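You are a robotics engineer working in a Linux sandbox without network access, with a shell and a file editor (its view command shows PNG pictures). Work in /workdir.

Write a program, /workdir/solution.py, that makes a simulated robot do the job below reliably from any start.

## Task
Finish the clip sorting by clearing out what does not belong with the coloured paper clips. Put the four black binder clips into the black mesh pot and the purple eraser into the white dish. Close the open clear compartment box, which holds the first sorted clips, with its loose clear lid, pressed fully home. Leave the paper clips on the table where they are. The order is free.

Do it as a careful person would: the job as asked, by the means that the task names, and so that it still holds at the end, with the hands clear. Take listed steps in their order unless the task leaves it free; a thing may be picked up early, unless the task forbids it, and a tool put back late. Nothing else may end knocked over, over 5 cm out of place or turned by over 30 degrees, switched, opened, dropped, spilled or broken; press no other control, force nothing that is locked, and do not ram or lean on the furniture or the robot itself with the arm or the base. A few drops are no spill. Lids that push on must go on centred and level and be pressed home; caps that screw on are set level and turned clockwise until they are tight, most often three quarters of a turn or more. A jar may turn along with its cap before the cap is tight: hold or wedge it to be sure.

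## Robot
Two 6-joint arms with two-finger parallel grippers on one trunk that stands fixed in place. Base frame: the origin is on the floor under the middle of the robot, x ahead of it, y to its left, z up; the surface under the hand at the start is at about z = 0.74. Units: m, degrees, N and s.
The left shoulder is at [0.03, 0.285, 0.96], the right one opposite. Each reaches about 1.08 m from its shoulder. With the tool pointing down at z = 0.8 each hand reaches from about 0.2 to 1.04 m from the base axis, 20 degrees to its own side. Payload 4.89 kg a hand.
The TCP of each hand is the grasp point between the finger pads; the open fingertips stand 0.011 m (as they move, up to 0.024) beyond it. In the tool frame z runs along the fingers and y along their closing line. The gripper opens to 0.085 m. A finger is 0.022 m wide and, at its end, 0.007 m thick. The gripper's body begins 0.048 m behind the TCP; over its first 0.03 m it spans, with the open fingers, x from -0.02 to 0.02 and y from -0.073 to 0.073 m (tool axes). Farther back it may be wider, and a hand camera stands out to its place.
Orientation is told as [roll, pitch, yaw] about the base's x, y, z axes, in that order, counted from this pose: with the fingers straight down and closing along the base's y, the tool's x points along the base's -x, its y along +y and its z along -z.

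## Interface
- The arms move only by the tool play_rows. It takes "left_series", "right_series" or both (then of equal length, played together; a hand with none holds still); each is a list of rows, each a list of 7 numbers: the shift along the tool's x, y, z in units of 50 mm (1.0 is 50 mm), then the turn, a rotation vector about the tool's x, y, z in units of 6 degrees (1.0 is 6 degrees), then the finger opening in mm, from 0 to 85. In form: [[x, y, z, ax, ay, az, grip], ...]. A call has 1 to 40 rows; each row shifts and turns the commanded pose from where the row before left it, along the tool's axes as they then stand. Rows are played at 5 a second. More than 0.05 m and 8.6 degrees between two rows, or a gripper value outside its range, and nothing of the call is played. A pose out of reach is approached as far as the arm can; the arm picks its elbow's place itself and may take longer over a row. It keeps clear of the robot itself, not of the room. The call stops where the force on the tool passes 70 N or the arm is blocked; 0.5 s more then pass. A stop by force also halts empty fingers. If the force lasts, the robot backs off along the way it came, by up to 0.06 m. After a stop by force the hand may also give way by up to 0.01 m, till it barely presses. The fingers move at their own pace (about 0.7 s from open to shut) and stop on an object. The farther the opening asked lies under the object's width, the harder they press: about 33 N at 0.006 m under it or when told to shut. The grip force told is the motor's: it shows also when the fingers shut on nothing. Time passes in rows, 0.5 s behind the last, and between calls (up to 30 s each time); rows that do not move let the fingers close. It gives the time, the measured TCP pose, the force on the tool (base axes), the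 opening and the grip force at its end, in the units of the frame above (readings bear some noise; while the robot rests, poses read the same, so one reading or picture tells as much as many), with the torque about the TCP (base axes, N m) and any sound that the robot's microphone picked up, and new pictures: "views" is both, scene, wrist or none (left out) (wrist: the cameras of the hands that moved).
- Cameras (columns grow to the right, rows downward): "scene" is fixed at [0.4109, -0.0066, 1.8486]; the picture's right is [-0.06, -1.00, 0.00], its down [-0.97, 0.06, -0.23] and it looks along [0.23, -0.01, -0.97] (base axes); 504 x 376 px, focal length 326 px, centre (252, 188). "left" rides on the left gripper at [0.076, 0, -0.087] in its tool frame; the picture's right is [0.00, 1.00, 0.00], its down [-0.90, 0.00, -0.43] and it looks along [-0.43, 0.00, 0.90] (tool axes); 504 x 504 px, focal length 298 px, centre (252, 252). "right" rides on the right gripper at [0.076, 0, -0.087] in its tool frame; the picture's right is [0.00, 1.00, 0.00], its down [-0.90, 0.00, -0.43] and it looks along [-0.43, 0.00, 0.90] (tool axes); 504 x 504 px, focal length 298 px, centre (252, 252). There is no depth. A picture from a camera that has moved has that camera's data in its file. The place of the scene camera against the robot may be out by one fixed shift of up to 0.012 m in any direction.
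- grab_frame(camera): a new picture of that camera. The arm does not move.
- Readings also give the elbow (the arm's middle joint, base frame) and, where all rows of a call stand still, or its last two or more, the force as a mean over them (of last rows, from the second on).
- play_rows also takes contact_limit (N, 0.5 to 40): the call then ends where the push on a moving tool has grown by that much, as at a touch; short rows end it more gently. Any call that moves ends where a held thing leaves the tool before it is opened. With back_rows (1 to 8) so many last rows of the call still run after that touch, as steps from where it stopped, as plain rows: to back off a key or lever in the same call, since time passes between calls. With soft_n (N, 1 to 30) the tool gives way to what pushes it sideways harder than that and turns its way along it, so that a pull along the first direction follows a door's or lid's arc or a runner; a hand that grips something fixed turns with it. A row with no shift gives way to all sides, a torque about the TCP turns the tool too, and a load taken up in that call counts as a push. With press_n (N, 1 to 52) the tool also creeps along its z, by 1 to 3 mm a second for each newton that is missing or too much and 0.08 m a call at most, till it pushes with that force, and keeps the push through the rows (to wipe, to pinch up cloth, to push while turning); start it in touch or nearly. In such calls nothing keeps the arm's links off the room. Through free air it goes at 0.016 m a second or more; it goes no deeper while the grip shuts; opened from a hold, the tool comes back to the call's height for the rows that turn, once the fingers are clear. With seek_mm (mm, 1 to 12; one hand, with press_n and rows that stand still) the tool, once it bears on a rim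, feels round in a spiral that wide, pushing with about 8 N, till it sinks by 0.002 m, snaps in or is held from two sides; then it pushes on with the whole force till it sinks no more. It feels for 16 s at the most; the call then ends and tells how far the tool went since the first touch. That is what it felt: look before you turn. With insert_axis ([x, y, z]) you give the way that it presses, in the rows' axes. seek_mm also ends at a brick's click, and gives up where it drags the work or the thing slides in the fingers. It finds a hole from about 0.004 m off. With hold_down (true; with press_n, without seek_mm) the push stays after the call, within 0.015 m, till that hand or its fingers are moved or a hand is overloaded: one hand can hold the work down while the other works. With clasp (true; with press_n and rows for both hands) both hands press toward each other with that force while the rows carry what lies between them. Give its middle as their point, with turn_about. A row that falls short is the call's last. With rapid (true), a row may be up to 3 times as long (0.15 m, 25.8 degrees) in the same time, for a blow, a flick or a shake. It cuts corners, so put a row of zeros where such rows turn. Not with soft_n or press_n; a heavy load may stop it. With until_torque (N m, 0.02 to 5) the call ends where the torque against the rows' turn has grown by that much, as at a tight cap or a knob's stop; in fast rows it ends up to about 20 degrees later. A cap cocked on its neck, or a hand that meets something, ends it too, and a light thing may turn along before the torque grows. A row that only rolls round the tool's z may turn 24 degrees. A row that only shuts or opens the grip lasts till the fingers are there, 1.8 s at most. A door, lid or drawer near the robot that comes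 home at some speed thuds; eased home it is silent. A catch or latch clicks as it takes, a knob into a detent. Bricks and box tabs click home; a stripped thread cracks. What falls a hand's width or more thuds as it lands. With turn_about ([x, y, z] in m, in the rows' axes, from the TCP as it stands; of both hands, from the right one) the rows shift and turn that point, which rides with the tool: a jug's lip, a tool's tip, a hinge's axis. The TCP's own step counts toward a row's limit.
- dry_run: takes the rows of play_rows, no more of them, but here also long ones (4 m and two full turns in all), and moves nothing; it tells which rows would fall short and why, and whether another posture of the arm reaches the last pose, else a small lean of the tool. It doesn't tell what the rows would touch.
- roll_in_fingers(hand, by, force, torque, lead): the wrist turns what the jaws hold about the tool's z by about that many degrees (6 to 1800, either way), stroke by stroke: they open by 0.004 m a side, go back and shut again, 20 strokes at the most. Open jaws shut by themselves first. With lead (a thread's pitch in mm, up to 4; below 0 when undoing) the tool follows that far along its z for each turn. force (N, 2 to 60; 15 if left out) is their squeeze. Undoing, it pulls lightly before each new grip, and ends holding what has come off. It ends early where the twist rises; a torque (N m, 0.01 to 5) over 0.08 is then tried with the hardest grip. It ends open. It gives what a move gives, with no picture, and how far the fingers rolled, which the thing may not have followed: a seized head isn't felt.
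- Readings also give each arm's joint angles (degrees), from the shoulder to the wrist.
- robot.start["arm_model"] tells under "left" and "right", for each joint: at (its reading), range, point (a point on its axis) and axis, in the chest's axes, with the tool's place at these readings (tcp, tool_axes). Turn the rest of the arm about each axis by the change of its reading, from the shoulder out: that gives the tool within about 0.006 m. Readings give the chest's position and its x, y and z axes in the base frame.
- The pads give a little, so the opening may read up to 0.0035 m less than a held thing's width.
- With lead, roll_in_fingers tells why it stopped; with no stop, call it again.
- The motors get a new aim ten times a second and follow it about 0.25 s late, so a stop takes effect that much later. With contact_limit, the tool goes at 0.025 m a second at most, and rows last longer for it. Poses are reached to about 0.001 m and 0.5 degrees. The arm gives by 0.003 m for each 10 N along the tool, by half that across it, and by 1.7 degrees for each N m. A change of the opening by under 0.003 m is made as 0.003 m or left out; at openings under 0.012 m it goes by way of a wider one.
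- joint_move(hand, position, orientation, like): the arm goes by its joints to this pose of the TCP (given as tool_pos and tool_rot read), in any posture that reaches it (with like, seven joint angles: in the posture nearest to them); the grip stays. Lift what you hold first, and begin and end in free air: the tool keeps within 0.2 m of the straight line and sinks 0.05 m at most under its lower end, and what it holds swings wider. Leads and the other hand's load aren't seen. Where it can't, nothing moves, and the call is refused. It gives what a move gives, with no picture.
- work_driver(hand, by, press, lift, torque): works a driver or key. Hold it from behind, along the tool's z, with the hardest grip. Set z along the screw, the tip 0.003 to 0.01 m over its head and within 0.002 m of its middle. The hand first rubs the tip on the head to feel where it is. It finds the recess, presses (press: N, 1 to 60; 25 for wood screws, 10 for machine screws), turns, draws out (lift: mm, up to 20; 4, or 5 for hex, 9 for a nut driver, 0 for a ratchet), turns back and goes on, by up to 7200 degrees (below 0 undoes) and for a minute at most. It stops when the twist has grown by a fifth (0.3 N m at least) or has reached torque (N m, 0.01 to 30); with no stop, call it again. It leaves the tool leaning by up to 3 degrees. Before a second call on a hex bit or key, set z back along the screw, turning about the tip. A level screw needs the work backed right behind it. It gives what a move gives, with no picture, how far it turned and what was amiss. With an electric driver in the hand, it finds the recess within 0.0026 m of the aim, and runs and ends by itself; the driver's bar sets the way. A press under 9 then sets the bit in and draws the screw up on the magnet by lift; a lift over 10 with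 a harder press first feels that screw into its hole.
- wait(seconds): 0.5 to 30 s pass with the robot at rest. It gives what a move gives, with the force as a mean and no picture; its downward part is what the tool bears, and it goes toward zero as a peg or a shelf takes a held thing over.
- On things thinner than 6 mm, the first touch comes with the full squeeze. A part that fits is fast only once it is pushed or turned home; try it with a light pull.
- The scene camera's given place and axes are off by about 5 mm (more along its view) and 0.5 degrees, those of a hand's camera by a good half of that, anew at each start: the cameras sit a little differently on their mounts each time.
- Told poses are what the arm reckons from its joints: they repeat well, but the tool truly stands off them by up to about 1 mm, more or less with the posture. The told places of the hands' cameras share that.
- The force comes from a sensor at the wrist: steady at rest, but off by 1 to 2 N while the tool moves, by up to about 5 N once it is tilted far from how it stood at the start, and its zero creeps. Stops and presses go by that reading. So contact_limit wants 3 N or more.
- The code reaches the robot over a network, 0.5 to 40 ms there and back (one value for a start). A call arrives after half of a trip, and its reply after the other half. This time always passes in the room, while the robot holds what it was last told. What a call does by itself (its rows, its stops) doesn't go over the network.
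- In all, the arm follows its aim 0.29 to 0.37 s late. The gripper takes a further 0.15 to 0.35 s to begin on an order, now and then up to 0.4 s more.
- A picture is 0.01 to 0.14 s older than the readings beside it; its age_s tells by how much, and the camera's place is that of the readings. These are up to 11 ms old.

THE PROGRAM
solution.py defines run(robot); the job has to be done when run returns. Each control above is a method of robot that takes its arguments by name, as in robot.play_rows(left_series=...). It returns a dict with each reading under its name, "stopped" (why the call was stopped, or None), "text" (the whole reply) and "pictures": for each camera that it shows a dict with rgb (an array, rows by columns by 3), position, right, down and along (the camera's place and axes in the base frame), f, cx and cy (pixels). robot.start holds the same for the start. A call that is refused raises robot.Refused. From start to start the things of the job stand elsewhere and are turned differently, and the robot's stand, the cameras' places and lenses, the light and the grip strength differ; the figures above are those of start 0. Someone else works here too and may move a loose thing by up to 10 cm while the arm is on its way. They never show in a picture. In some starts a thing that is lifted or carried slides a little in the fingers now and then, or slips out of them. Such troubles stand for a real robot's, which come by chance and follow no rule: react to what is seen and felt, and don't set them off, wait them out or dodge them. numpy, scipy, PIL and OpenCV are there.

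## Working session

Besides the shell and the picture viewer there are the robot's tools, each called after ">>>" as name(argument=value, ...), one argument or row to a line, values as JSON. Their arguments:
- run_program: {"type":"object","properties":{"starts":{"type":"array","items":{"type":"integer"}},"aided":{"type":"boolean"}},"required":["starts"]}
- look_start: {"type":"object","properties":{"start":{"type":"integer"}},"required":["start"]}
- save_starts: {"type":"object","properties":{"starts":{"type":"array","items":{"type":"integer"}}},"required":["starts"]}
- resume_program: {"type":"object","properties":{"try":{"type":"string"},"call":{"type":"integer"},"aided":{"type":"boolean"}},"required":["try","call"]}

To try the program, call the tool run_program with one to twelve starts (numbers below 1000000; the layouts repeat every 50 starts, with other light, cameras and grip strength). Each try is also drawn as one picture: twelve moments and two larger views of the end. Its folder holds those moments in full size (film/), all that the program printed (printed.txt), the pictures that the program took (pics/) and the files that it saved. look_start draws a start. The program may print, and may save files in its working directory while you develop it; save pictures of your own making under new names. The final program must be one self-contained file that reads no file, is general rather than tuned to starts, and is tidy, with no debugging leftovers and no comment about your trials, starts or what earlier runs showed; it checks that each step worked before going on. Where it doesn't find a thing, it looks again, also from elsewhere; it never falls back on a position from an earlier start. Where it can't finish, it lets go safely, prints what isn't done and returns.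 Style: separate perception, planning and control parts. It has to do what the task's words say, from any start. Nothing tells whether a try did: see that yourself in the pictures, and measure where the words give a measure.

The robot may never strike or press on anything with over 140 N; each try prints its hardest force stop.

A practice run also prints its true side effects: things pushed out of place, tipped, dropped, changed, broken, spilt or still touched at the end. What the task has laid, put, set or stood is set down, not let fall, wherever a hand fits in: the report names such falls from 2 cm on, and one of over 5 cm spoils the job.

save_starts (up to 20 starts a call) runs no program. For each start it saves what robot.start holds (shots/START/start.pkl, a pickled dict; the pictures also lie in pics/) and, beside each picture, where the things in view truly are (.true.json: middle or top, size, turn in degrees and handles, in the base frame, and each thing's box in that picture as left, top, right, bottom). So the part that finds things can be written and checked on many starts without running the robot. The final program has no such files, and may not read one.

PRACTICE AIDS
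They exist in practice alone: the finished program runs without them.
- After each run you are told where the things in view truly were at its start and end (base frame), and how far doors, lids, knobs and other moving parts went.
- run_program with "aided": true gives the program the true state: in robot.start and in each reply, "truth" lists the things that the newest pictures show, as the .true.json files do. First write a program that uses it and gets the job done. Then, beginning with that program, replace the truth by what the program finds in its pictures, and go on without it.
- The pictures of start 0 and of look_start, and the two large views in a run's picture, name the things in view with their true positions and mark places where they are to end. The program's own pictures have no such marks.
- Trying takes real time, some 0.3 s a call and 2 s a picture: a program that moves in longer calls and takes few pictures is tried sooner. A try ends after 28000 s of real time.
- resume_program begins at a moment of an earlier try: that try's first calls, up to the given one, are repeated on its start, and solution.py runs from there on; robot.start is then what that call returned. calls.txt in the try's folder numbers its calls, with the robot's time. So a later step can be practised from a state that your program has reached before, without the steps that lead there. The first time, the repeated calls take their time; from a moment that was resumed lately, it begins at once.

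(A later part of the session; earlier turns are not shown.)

```bash
cd /workdir; ls; wc -l src/*; cat dev/build.sh; cat src/a_head.py src/b_models.py
```

```text
dev
pics
runs
shots
solution.py
src
start0
view
   18 src/a_head.py
  229 src/b_models.py
  189 src/c1_view.py
  194 src/c2_fit.py
   59 src/c3_table.py
  367 src/d_plan.py
  115 src/e_control.py
  302 src/f_job.py
 1473 total
#!/bin/bash
cd /workdir; cat src/[a-f]*.py $1 > solution.py; python3 -c "import solution" && wc -l solution.py
"""Clip sorting: lid onto the box, binder clips into the pot, eraser into the dish.

The parts are: models (shapes of the things and of the hand), perception (pictures
to poses), planning (poses to grasps and paths), control (paths to robot calls) and
the job, which ties them together and checks every step.
Lengths are in metres and angles in radians, in the robot's base frame.
"""
from contextlib import suppress
from copy import copy
from dataclasses import dataclass, field
from functools import cached_property, reduce
from itertools import combinations, product

import cv2
import numpy as np
from scipy import ndimage, optimize
from scipy.spatial.transform import Rotation

# ======================================================================== models

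TABLE = 0.74
UP = np.array([0.0, 0.0, 1.0])
FULL_OPENING = 0.085
CAMERA_IN_TOOL = np.array([0.076, 0.0, -0.087])


def unit(v):
    return v / np.linalg.norm(v, axis=-1, keepdims=True)


def turn(rotvec):
    return Rotation.from_rotvec(rotvec).as_matrix()


def yawed(angle):
    return turn(np.multiply.outer(angle, UP))


def angle_between(a, b):
    return Rotation.from_matrix(a.T @ b).magnitude()


def box_distance(aside, above):
    """Signed distance to an upright solid, from how far a point is beside it and above it."""
    return np.hypot(aside.clip(0), above.clip(0)) + np.maximum(aside, above).clip(None, 0)


@dataclass
class Pose:
    """A place and the axes there, as the columns of rot."""
    pos: np.ndarray
    rot: np.ndarray

    def apply(self, points):
        return np.asarray(points) @ self.rot.T + self.pos

    def __matmul__(self, other):
        return Pose(self.apply(other.pos), self.rot @ other.rot)

    def inverse(self):
        return Pose(-self.rot.T @ self.pos, self.rot.T)

    def shifted(self, shift):
        return Pose(self.pos + shift, self.rot)

    def raised(self, height):
        return self.shifted(height * UP)


STILL = Pose(np.zeros(3), np.eye(3))


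def cuboid(xs, ys, zs):
    return np.array(list(product(xs, ys, zs)))


def circle(radius, z, count=48, closed=False):
    a = np.arange(count + closed) * 2 * np.pi / count
    return np.column_stack([radius * np.cos(a), radius * np.sin(a), np.full(len(a), z)])


def rectangle(length, width, z):
    return cuboid([-length / 2, length / 2], [-width / 2, width / 2], [z])[[0, 1, 3, 2, 0]]


def strokes(*polylines):
    """Start and end points of all the straight pieces of some lines."""
    return np.vstack([np.repeat(np.array(line, float), 2, axis=0)[1:-1] for line in polylines])


@dataclass
class Cue:
    """A part of a thing that shows in pictures: a convex solid by its corners, or thin lines as strokes."""
    evidence: str               # the View's map in which it stands out
    points: np.ndarray
    solid: bool = True
    weight: float = 1.0
    coarseness: float = 1.0     # widens the strip that is compared across its edges
    sleeve: bool = False        # a solid of which only the faces around the x axis show

    def shown_to(self, eye):
        if not self.sleeve:
            return self.points
        facing = (np.sign(self.points) * (eye - self.points))[:, 1:].max(1)
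        return self.points[facing >= min(0, np.median(facing))]


@dataclass
class Grip:
    """Where a thing can be pinched, in its own frame."""
    point: tuple
    axis: tuple
    width: float
    cost: float = 0.0


@dataclass(eq=False)
class Shape:
    """A kind of thing, in its own frame."""
    name: str
    points: np.ndarray          # corners that span it
    cues: list
    posts: list                 # (point, radius) of upright cylinders that cover it
    yaws: np.ndarray            # the turns on the table that are worth telling apart
    least_score: float = 0.6    # how well the cues must fit for the thing to count as seen
    rests: list = field(default_factory=lambda: [np.eye(3)])   # the ways it can lie, likeliest first
    grips: list = field(default_factory=list)
    uniform: bool = False       # its first cue fills its outline evenly

    def lying(self, xy, yaw, rest=0):
        rot = yawed(yaw) @ self.rests[rest]
        return Pose(np.array([*xy, TABLE - (self.points @ rot[2]).min()]), rot)


POT_RADIUS, POT_INNER_RADIUS, POT_HEIGHT = 0.040, 0.037, 0.098
DISH_RADIUS, DISH_HEIGHT = 0.039, 0.025
DISH_PROFILE = ([0.021, DISH_RADIUS], [0.003, DISH_HEIGHT])     # radii and heights of its inner face
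BOX_LENGTH, BOX_WIDTH, BOX_HEIGHT = 0.093, 0.055, 0.021
LID_LENGTH, LID_WIDTH, LID_HEIGHT = 0.097, 0.059, 0.006
LID_HOME = 0.017                # height of the underside of a lid that is pressed home
CLIP_COUNT = 4

CLIP_BODY = np.vstack([cuboid([-0.009], [-0.016, 0.016], [-0.008, 0.008]),
                       cuboid([0.011], [-0.016, 0.016], [-0.003, 0.003])])
CLIP_HANDLES = strokes([(0.018, -0.0055, 0), (0.038, -0.006, 0), (0.041, -0.003, 0),
                        (0.041, 0.003, 0), (0.038, 0.006, 0), (0.018, 0.0055, 0)])
CLIP = Shape(
    "binder clip", np.vstack([CLIP_BODY, cuboid([0.042], [-0.006, 0.006], [-0.001, 0.001])]),
    cues=[Cue("colourless", CLIP_BODY), Cue("black", CLIP_BODY, weight=0.5),
          Cue("wiry", CLIP_HANDLES, solid=False, weight=0.7)],
    posts=[((0, -0.006, 0), 0.013), ((0, 0.006, 0), 0.013), ((0.033, 0, 0), 0.009)],
    yaws=np.radians(np.arange(0, 360, 15)),
    rests=[turn([0, 0.14, 0]), turn([0, -np.pi / 2, 0]), turn([np.pi / 2, 0, 0])],
    grips=[Grip((0.002, 0, 0), (0, 1, 0), 0.032), Grip((0.032, 0, 0), (0, 1, 0), 0.014, cost=4.0),
           Grip((-0.004, 0, 0), (0, 0, 1), 0.016)],
    uniform=True)
ERASER = Shape(
    "eraser", cuboid([-0.031, 0.031], [-0.011, 0.011], [-0.006, 0.006]),
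    cues=[Cue("purple", cuboid([-0.029, 0.006], [-0.0105, 0.0105], [-0.006, 0.006]), sleeve=True),
          Cue("purple_or_white", cuboid([-0.029, 0.031], [-0.0105, 0.0105], [-0.006, 0.006]))],
    posts=[((x, 0, 0), 0.014) for x in (-0.02, 0, 0.02)],
    yaws=CLIP.yaws,
    rests=[np.eye(3), turn([np.pi / 2, 0, 0])],
    grips=[Grip((0, 0, 0), (0, 1, 0), 0.022), Grip((0, 0, 0), (0, 0, 1), 0.012),
           Grip((-0.01, 0, 0), (0, 1, 0), 0.022, cost=0.4), Grip((0.01, 0, 0), (0, 1, 0), 0.022, cost=0.4),
           Grip((0, 0, 0), (1, 0, 0), 0.062, cost=1.0)])
POT = Shape(
    "pot", np.vstack([circle(POT_RADIUS, 0, 12), circle(POT_RADIUS, POT_HEIGHT, 12)]),
    cues=[Cue("colourless", strokes(circle(0.039, POT_HEIGHT - 0.002, closed=True)), solid=False, coarseness=2.0),
          Cue("black", circle(0.041, 0.005), weight=0.5)],
    posts=[((0, 0, 0), POT_RADIUS)], yaws=np.zeros(1), least_score=0.5)
DISH = Shape(
    "dish", np.vstack([circle(0.022, 0, 12), circle(DISH_RADIUS, DISH_HEIGHT, 12)]),
    cues=[Cue("white", np.vstack([circle(0.021, 0), circle(0.04, DISH_HEIGHT - 0.0015)]))],
    posts=[((0, 0, 0), DISH_RADIUS)], yaws=np.zeros(1))
BOX = Shape(
    "box", np.vstack([rectangle(BOX_LENGTH, BOX_WIDTH, z)[:4] for z in (0, BOX_HEIGHT)]),
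    cues=[Cue("light_lines", strokes(rectangle(0.0915, 0.0538, 0.02)), solid=False),
          Cue("light_lines", np.vstack([cuboid([-0.044, 0.044], [0], [0.02]),
                                        cuboid([-0.0153, 0.0153], [-0.025, 0.025], [0.02])]), solid=False),
          Cue("light_lines", strokes(rectangle(0.09, 0.052, 0.001)), solid=False, weight=0.5)],
    posts=[((x, y, 0), 0.018) for x in (-0.032, 0, 0.032) for y in (-0.013, 0.013)],
    yaws=np.radians(np.arange(0, 180, 4)))
LID = Shape(
    "lid", np.vstack([rectangle(LID_LENGTH, LID_WIDTH, z)[:4] for z in (0, LID_HEIGHT)]),
    cues=[Cue("light_lines", strokes(rectangle(0.0948, 0.0572, z)), solid=False) for z in (0.005, 0.001)],
    posts=BOX.posts, yaws=BOX.yaws,
    grips=[Grip((x, 0, LID_HEIGHT / 2), (0, 1, 0), LID_WIDTH, cost=100 * abs(x)) for x in (0, -0.02, 0.02)])


@dataclass(eq=False)
class Thing:
    shape: Shape
    pose: Pose
    score: float = 0.0

    @property
    def xy(self):
        return self.pose.pos[:2]

    @property
    def points(self):
        return self.pose.apply(self.shape.points)

    def distance(self, other):
        return np.linalg.norm(self.xy - other.xy)

    def posts(self):
        """Rows of x, y, radius and top."""
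        top = self.points[:, 2].max()
        return [[*self.pose.apply(point)[:2], radius, top] for point, radius in self.shape.posts]


def tip_reach(opening):
    """How far the fingertips stand beyond the TCP: they swing on links as they close."""
    return np.sqrt(0.0575 ** 2 - (opening / 2 - 0.0056) ** 2) - 0.033


def hand_blocks(opening):
    """Corners of convex blocks that make up what the hand's camera sees of the hand."""
    half, tip = opening / 2, tip_reach(opening)
    pad = cuboid([-0.0115, 0.0115], [half, half + 0.0095], [tip - 0.04, tip + 0.0005])
    links = np.vstack([cuboid([-0.015, 0.015], [half + 0.005, half + 0.012], [tip - 0.036]),
                       cuboid([-0.015, 0.015], [half + 0.028], [tip - 0.045]),
                       cuboid([-0.02, 0.02], [0.006, 0.064 + half / 4], [-0.066])])
    palm = cuboid([0, 0.025], [-0.045, 0.045], [-0.075, -0.054])
    return [pad, pad * [1, -1, 1], links, links * [1, -1, 1], palm]


def finger_balls(opening):
    """Rows of x, y, z and radius that cover the fingers' ends, in the tool frame."""
    half, tip = opening / 2, tip_reach(opening)
    pads = [(x, half + 0.004, tip - back, 0.004) for x in (-0.007, 0.007) for back in (0.004, 0.018, 0.032)]
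    one = np.array(pads + [(0, half + 0.007, tip - back, 0.007) for back in (0.012, 0.026)])
    return np.vstack([one, one * [1, -1, 1, 1]])


def hand_balls(opening):
    """Rows of x, y, z and radius that cover the rest of the hand and its camera."""
    half, tip = opening / 2, tip_reach(opening)
    knuckle, crank = np.array([half + 0.016, tip - 0.052]), np.array([0.05 + half / 5, -0.07])
    one = np.array([(0, *point, 0.015) for point in np.linspace(knuckle, crank, 3)])
    middle = [(0, 0, -0.07, 0.028), (0, 0, -0.1, 0.04), (0, 0, -0.14, 0.04), (0, 0, -0.19, 0.045),
              (0.078, 0, -0.102, 0.03), (0.055, 0, -0.13, 0.03)]
    return np.vstack([one, one * [1, -1, 1, 1], middle])
```

```bash
cd /workdir; cat src/c1_view.py src/c2_fit.py
```

```text
# ==================================================================== perception

CELL = 0.002                                # size of a pixel in maps of the table
MAP_CORNER, MAP_SIZE = np.array([0.1, -0.8]), (600, 800)
MAP_POINTS = np.dstack([*(MAP_CORNER[:, None, None] + CELL * np.indices(MAP_SIZE)), np.full(MAP_SIZE, TABLE)])


def blur(image, sigma):
    return cv2.GaussianBlur(np.float32(image), (0, 0), sigma)


def sample(image, uv):
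    """Values of an image between its pixels; zero outside it."""
    rows = np.float32(uv).reshape(-1, uv.shape[-2], 2)
    return cv2.remap(image, rows, None, cv2.INTER_LINEAR).reshape(uv.shape[:-1])


def ramp(values, start, end):
    return np.clip((values - start) / (end - start), 0, 1)


def disc(radius):
    return cv2.getStructuringElement(cv2.MORPH_ELLIPSE, (2 * round(radius) + 1,) * 2)


@dataclass
class Camera:
    """A pinhole camera; its axes are the picture's right, its down and the line of sight."""
    pose: Pose
    focal: float
    centre: np.ndarray

    def project(self, points):
        local = (points - self.pose.pos) @ self.pose.rot
        return self.centre + self.focal * local[..., :2] / np.maximum(local[..., 2:], 1e-3)

    def on_plane(self, uv, height):
        ray = ((uv - self.centre) / self.focal) @ self.pose.rot[:, :2].T + self.pose.rot[:, 2]
        return self.pose.pos + ray * (height - self.pose.pos[2]) / np.minimum(ray[..., 2:], -0.05)

    def scale(self, point):
        """Pixels to the metre at a point."""
        return self.focal / max((point - self.pose.pos) @ self.pose.rot[:, 2], 0.03)

    def remounted(self, error):
        """The camera as it truly sits, given the shift and turn of its mount."""
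        return Camera(self.pose @ Pose(error[:3], turn(error[3:])), self.focal, self.centre)


class View:
    """A picture from a hand's camera."""

    def __init__(self, picture, tool, opening):
        axes = np.column_stack([picture["right"], picture["down"], picture["along"]])
        self.told = Camera(Pose(np.array(picture["position"]), Rotation.from_matrix(axes).as_matrix()),
                           picture["f"], np.array([picture["cx"], picture["cy"]]) - 0.5)
        self.camera, self.tool, self.opening = self.told, tool, opening
        self.rgb = np.asarray(picture["rgb"], np.uint8)

    def corrected(self, mount_error):
        self.camera = self.told.remounted(mount_error)
        self.__dict__.pop("clear", None)
        return self

    def silhouette(self, points):
        mask = np.zeros(self.rgb.shape[:2], np.uint8)
        return cv2.fillConvexPoly(mask, cv2.convexHull(np.int32(self.camera.project(points).round())), 1) > 0

    @cached_property
    def clear(self):
        """1 where the hand itself is not in the way."""
        hand = np.any([self.silhouette(self.tool.apply(block)) for block in hand_blocks(self.opening)], axis=0)
        return np.float32(~ndimage.binary_dilation(hand, iterations=2))

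    def without(self, *things):
        """The same view, with what some things cover of it left out."""
        mask = np.zeros(self.rgb.shape[:2], np.uint8)
        for thing in things:
            for cue in thing.shape.cues:
                uv = np.int32(self.camera.project(thing.pose.apply(cue.points)).round())
                if cue.solid:
                    cv2.fillConvexPoly(mask, cv2.convexHull(uv), 1)
                else:
                    cv2.polylines(mask, list(uv.reshape(-1, 2, 2)), False, 1)
        view = copy(self)
        view.clear = self.clear * (1 - cv2.dilate(mask, disc(3)))
        return view

    def from_above(self, image, points=MAP_POINTS):
        """An image laid out on a grid of points."""
        return sample(image, self.camera.project(points))

    @cached_property
    def pixels_per_mm(self):
        return self.camera.scale(self.camera.on_plane(self.camera.centre, TABLE)) / 1000

    @cached_property
    def low(self):
        return blur(self.rgb, 0.6).min(2)

    @cached_property
    def high(self):
        return blur(self.rgb, 0.6).max(2)

    def _relative(self, tone):
        """A tone over its usual level on the table nearby."""
        step = max(round(6 * self.pixels_per_mm), 3)
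        coarse, clear = tone[step // 2::step, step // 2::step], self.clear[step // 2::step, step // 2::step] > 0
        coarse = np.where(clear, coarse, np.percentile(coarse[clear], 60))
        return tone / (5 + cv2.resize(np.float32(cv2.medianBlur(np.uint8(coarse), 31)), tone.shape[::-1]))

    def _ridges(self, image, operation):
        return cv2.morphologyEx(image, operation, disc(max(2.5 * self.pixels_per_mm, 2)))

    @cached_property
    def brightness(self):
        return self.high / np.median(self.high[self.clear > 0])

    @cached_property
    def colourless(self):
        return ramp(self._relative(self.high - self.low), 0.75, 0.25)

    @cached_property
    def black(self):
        return self.colourless * ramp(self.brightness, 1.0, 0.6)

    @cached_property
    def white(self):
        return ramp(self.low / (self.high + 5), 0.58, 0.76) * ramp(self.brightness, 0.55, 0.9)

    @cached_property
    def purple(self):
        red, green, blue = np.moveaxis(blur(self.rgb, 0.8), 2, 0)
        return ramp((red - green) / (blue + 20), -0.04, 0.04) * ramp((blue - green) / (blue + 20), 0.05, 0.3)

    @cached_property
    def purple_or_white(self):
        return np.maximum(self.purple, self.white)

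    @cached_property
    def light_lines(self):
        return np.tanh(self._ridges(self.low, cv2.MORPH_TOPHAT) / 35)

    @cached_property
    def wiry(self):
        return np.maximum(self.light_lines, np.tanh(5 * self._ridges(self.brightness, cv2.MORPH_BLACKHAT)))

    def grain(self, sigma):
        """The table's texture at one scale, seen from above, and where it is in sight."""
        seen = self.from_above(cv2.erode(self.clear, disc(6), borderValue=0))
        shade = seen * self.from_above(np.log(np.float32(self.rgb[..., :2]).mean(2) + 10))
        fine, coarse = (blur(shade, s) / (blur(seen, s) + 1e-4) for s in (sigma, 3 * sigma))
        return np.tanh((fine - coarse) / 0.02) * seen, seen


def likeness(first, second, sigma):
    """Local correlation of two views' grain."""
    (a, a_seen), (b, b_seen) = first, second
    both = a_seen * b_seen
    power = np.sqrt(blur(a * a * both, sigma) * blur(b * b * both, sigma)) + 0.01
    return both * (blur(both, sigma) > 0.6) * blur(a * b * both, sigma) / power


def mount_error(views):
    """How a camera sits off its told place: the error that makes its views of the table agree."""
    spread = np.array([0.003] * 3 + [0.005] * 3)
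    error = np.zeros(6)
    for sigma in (3.5, 2.0, 1.2, 0.9):
        grains = [view.corrected(error).grain(sigma) for view in views]
        pairs = []
        for (a, first), (b, second) in combinations(zip(views, grains), 2):
            weight = likeness(first, second, 4 + 3 * sigma)[::4, ::4] - 0.2
            if (weight > 0).any():
                pairs.append((a, b, first[0], second[0], MAP_POINTS[::4, ::4][weight > 0], weight[weight > 0]))

        def read(view, grain, points, trial):
            uv = view.told.remounted(trial).project(points)
            return sample(grain, ((view.camera.on_plane(uv, TABLE)[:, :2] - MAP_CORNER) / CELL)[:, ::-1])

        def misfit(trial):
            return np.concatenate([weight * (read(a, first, points, trial) - read(b, second, points, trial))
                                   for a, b, first, second, points, weight in pairs] + [trial / spread])

        def slopes(trial):
            return np.column_stack([(misfit(trial + d) - misfit(trial - d)) / (2 * d.sum())
                                    for d in np.diag(spread / 5)])

        error = optimize.least_squares(misfit, error, slopes, x_scale=spread, max_nfev=6).x
    return error


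EDGE_PROFILE = np.array([(-0.004, 0.25), (-0.002, 0.35), (-0.0007, 0.4), (0.0007, -0.4), (0.002, -0.35), (0.004, -0.25)])
LINE_PROFILE = np.array([(-0.0025, -0.4), (-0.0005, 0.25), (0, 0.5), (0.0005, 0.25), (0.0025, -0.4)])


def probes(cue, pose, camera, count=64):
    """Pixels across the cue's edges or lines, and the weights that make a contrast of what they show."""
    uv = camera.project(pose.apply(cue.shown_to((camera.pose.pos - pose.pos) @ pose.rot)))
    if cue.solid:
        starts = uv[cv2.convexHull(np.float32(uv), returnPoints=False)[:, 0]]
        steps = np.roll(starts, -1, axis=0) - starts
    else:
        starts, steps = uv[::2], uv[1::2] - uv[::2]
    lengths = np.hypot(*steps.T) + 1e-9
    ends = lengths.cumsum()
    travelled = (np.arange(count) + 0.5) * ends[-1] / count
    piece = np.searchsorted(ends, travelled)
    along = steps[piece] / lengths[piece, None]
    spots = starts[piece] + along * (travelled - ends[piece] + lengths[piece])[:, None]
    offsets, weights = (EDGE_PROFILE if cue.solid else LINE_PROFILE).T
    offsets = offsets * cue.coarseness * max(camera.scale(pose.apply(cue.points[0])), 1000)
    return spots + offsets[:, None, None] * along[:, ::-1] * [1, -1], weights


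def agreement(shape, pose, views, shifts=np.zeros((1, 3)), enough=0.3):
    """How much of the shape's cues shows with enough contrast, for each of some small shifts of the pose."""
    contrast = seen = np.zeros(len(shifts))
    for view, cue in product(views, shape.cues):
        uv, weights = probes(cue, pose, view.camera)
        middle = pose.apply(cue.points).mean(0)
        uv = uv + (view.camera.project(middle + shifts) - view.camera.project(middle))[:, None, None]
        clear = sample(view.clear, uv).min(1)
        shown = np.tanh(weights @ sample(getattr(view, cue.evidence), uv) / enough)
        contrast = contrast + cue.weight * (clear * shown).mean(1)
        seen = seen + cue.weight * clear.mean(1)
    return contrast / np.maximum(seen, 0.6 * sum(cue.weight for cue in shape.cues))


def refine(shape, pose, views, freedoms, stiffness=0.0, evaluations=150):
    """The best pose nearby. Each freedom is a typical shift and turn about the thing's origin."""
    def moved(amounts):
        step = amounts @ freedoms
        return Pose(pose.pos + step[:3], turn(step[3:]) @ pose.rot)

    def misfit(amounts):
        return stiffness * amounts @ amounts - agreement(shape, moved(amounts), views, enough=1.0)[0]

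    simplex = np.vstack([np.zeros(len(freedoms)), np.eye(len(freedoms))])
    result = optimize.minimize(misfit, simplex[0], method="Nelder-Mead",
                               options=dict(initial_simplex=simplex, maxfev=evaluations, xatol=0.03, fatol=1e-3))
    return Thing(shape, moved(result.x), agreement(shape, moved(result.x), views)[0])


def sliding(shape, step):
    """The freedoms of a thing that lies on the table."""
    freedoms = np.diag([step, step, 0, 0, 0, step / np.linalg.norm(shape.points[:, :2], axis=1).max()])
    return freedoms[[0, 1, 5] if len(shape.yaws) > 1 else [0, 1]]


def vetted(thing, views):
    """Caps the score of an evenly filled shape by how much its inside stands out from its surroundings."""
    if thing.shape.uniform and views:
        cue, inside, around = thing.shape.cues[0], [], []
        for view in views:
            outline, scale = np.uint8(view.silhouette(thing.pose.apply(cue.points))), view.camera.scale(thing.pose.pos)
            ring = cv2.dilate(outline, disc(0.009 * scale)) - cv2.dilate(outline, disc(0.003 * scale))
            inside += list(getattr(view, cue.evidence)[view.clear * cv2.erode(outline, disc(0.0015 * scale)) > 0])
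            around += list(getattr(view, cue.evidence)[view.clear * ring > 0])
        thing.score = min(thing.score, np.mean(inside or 0) - np.mean(around or 0) + 0.05)
    return thing


def showing(views, shape, pose, count=3):
    """The views that show most of a thing at a pose, and largest."""
    shares = np.array([sample(view.clear, view.camera.project(pose.apply(shape.points))).mean() for view in views])
    worth = shares ** 3 * [view.camera.scale(pose.pos) for view in views]
    return [views[i] for i in np.argsort(-worth)[:count] if shares[i] > 0.2 and worth[i] > 0.3 * worth.max()]


def stencil(cue, pose):
    """What a cue looks like from straight above, as a filter for maps of the table."""
    overhead = Camera(Pose(100 * UP, np.array([[0.0, 1, 0], [1, 0, 0], [0, 0, -1]])), 100 / CELL, np.full(2, 40.0))
    uv, weights = probes(cue, pose, overhead, 256)
    uv = (uv + uv.mean(0)) / 2
    kernel = np.zeros((81, 81), np.float32)
    np.add.at(kernel, tuple(np.int32(uv.round()).T[::-1]), cue.weight * weights / 256)
    return blur(kernel, 0.7)


def likely_spots(shape, views, window, count):
    """The places in a window of the table where the shape's plan fits best, each with its turns, best first."""
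    points, maps = MAP_POINTS[window], []
    for cue in shape.cues:
        heights = shape.lying((0, 0), 0).apply(cue.points)[:, 2]
        level = points + UP * (0.3 * heights.min() + 0.7 * heights.max() - TABLE)
        seen = sum(view.from_above(view.clear, level) for view in views)
        maps.append(sum(view.from_above(view.clear * getattr(view, cue.evidence), level) for view in views)
                    / np.maximum(seen, 1))
    fits = np.array([sum(cv2.filter2D(image, -1, stencil(cue, shape.lying((0, 0), yaw)), borderType=cv2.BORDER_CONSTANT)
                         for cue, image in zip(shape.cues, maps)) for yaw in shape.yaws])
    best = fits.max(0)
    peaks = np.argwhere((best == cv2.dilate(best, disc(8))) & (best > 0.02))
    peaks = peaks[np.argsort(-best[tuple(peaks.T)])[:count]]
    return [(points[i, j, :2], shape.yaws[np.argsort(-fits[:, i, j])]) for i, j in peaks]


def best_at(shape, xy, yaws, views, rest=0):
    """The best fit of a shape about a spot."""
    views = showing(views, shape, shape.lying(xy, yaws[0]))
    shifts = cuboid(*[np.linspace(-0.009, 0.009, 13)] * 2, [0])
    rough = []
    for yaw in yaws:
        pose = shape.lying(xy, yaw, rest)
        scores = agreement(shape, pose, views, shifts)
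        rough.append(Thing(shape, pose.shifted(shifts[scores.argmax()]), scores.max()))
    rough.sort(key=lambda thing: -thing.score)
    if rough[0].score < 0.5 * shape.least_score:
        return rough[0]
    return max((vetted(refine(shape, thing.pose, views, sliding(shape, 0.001)), views) for thing in rough[:2]),
               key=lambda thing: thing.score)


def best_rest(shape, xy, yaws, views):
    """The best fit about a spot; the rarer ways of lying are tried where the usual one fits only in part."""
    best = best_at(shape, xy, yaws, views)
    if 0.6 * shape.least_score < best.score < 0.85:
        others = [best_at(shape, best.xy, yaws, views, rest) for rest in range(1, len(shape.rests))]
        best = max([best, *others], key=lambda thing: thing.score + 0.05 * (thing is best))
    return best


def search(shape, views, count, near=None, reach=0.14):
    """Things of a shape in the views, best first: anywhere, or about a place."""
    window = np.s_[:, :]
    if near is not None:
        first, last = np.int32((near - MAP_CORNER + [[-reach - 0.05], [reach + 0.05]]) / CELL).clip(0)
        window = np.s_[first[0]:last[0], first[1]:last[1]]
    found = [best_rest(shape, xy, yaws if shape.grips and shape is not LID else yaws[:6], views)
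             for xy, yaws in likely_spots(shape, views, window, count)]
    distinct = []
    for thing in sorted(found, key=lambda thing: -thing.score):
        if thing.score > shape.least_score and all(thing.distance(other) > 0.02 for other in distinct):
            distinct.append(thing)
    return distinct


def find_again(thing, views, others):
    """A known thing where it was, or else where it has been moved to; None if the views do not show it."""
    shape = thing.shape
    views = [view.without(*others) for view in views]
    there = showing(views, shape, thing.pose)
    stayed = max((vetted(refine(shape, thing.pose.shifted(shift), there, sliding(shape, 0.001)), there)
                  for shift in best_shifts(thing, there, np.eye(3)[:2])), key=lambda fit: fit.score)
    if stayed.score > 0.8:
        return stayed
    moved = [fit for fit in search(shape, views, 4, near=thing.xy) if fit.score > stayed.score + 0.08]
    if moved:
        return moved[0]
    return stayed if stayed.score > shape.least_score - 0.08 else None


def best_shifts(thing, views, axes, reach=0.008):
    """No shift, and the one along the given axes that makes a thing fit best."""
    steps = np.linspace(-reach, reach, 17)
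    shifts = np.array(list(product(steps, repeat=len(axes)))) @ axes
    return [np.zeros(3), shifts[agreement(thing.shape, thing.pose, views, shifts).argmax()]]


def eraser_lies_in(dish, views):
    """Whether the eraser's sleeve shows in the dish, with nothing of it to speak of beyond the rim."""
    offsets = cuboid(*[np.arange(-0.06, 0.06, 0.001)] * 2, [0])
    points = dish.pose.pos + 0.024 * UP + offsets
    inside = np.linalg.norm(offsets, axis=1) < DISH_RADIUS
    for view in showing(views, DISH, dish.pose):
        purple = view.from_above(view.clear * view.purple, points) > 0.5
        if purple[inside].sum() > max(200, 5 * purple[~inside].sum()):
            return True
    return False


def find_in_hand(load, view):
    """How a held thing sits in the fingers now: it can slide along the pads and turn between them."""
    x, y, z = view.tool.rot.T
    held = Thing(load.shape, view.tool @ load.pose)
    none = np.zeros(3)
    freedoms = np.array([[*(0.002 * x), *none], [*(0.001 * y), *none], [*(0.0007 * z), *none],
                         [*none, *(0.02 * y)], [*none, *(0.01 * z)]])
    fits = [refine(held.shape, held.pose.shifted(shift), [view], freedoms, stiffness=0.002, evaluations=250)
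            for shift in best_shifts(held, [view], x[None], reach=0.012)]
    best = max(fits, key=lambda fit: fit.score)
    return Thing(load.shape, view.tool.inverse() @ best.pose, best.score)
```

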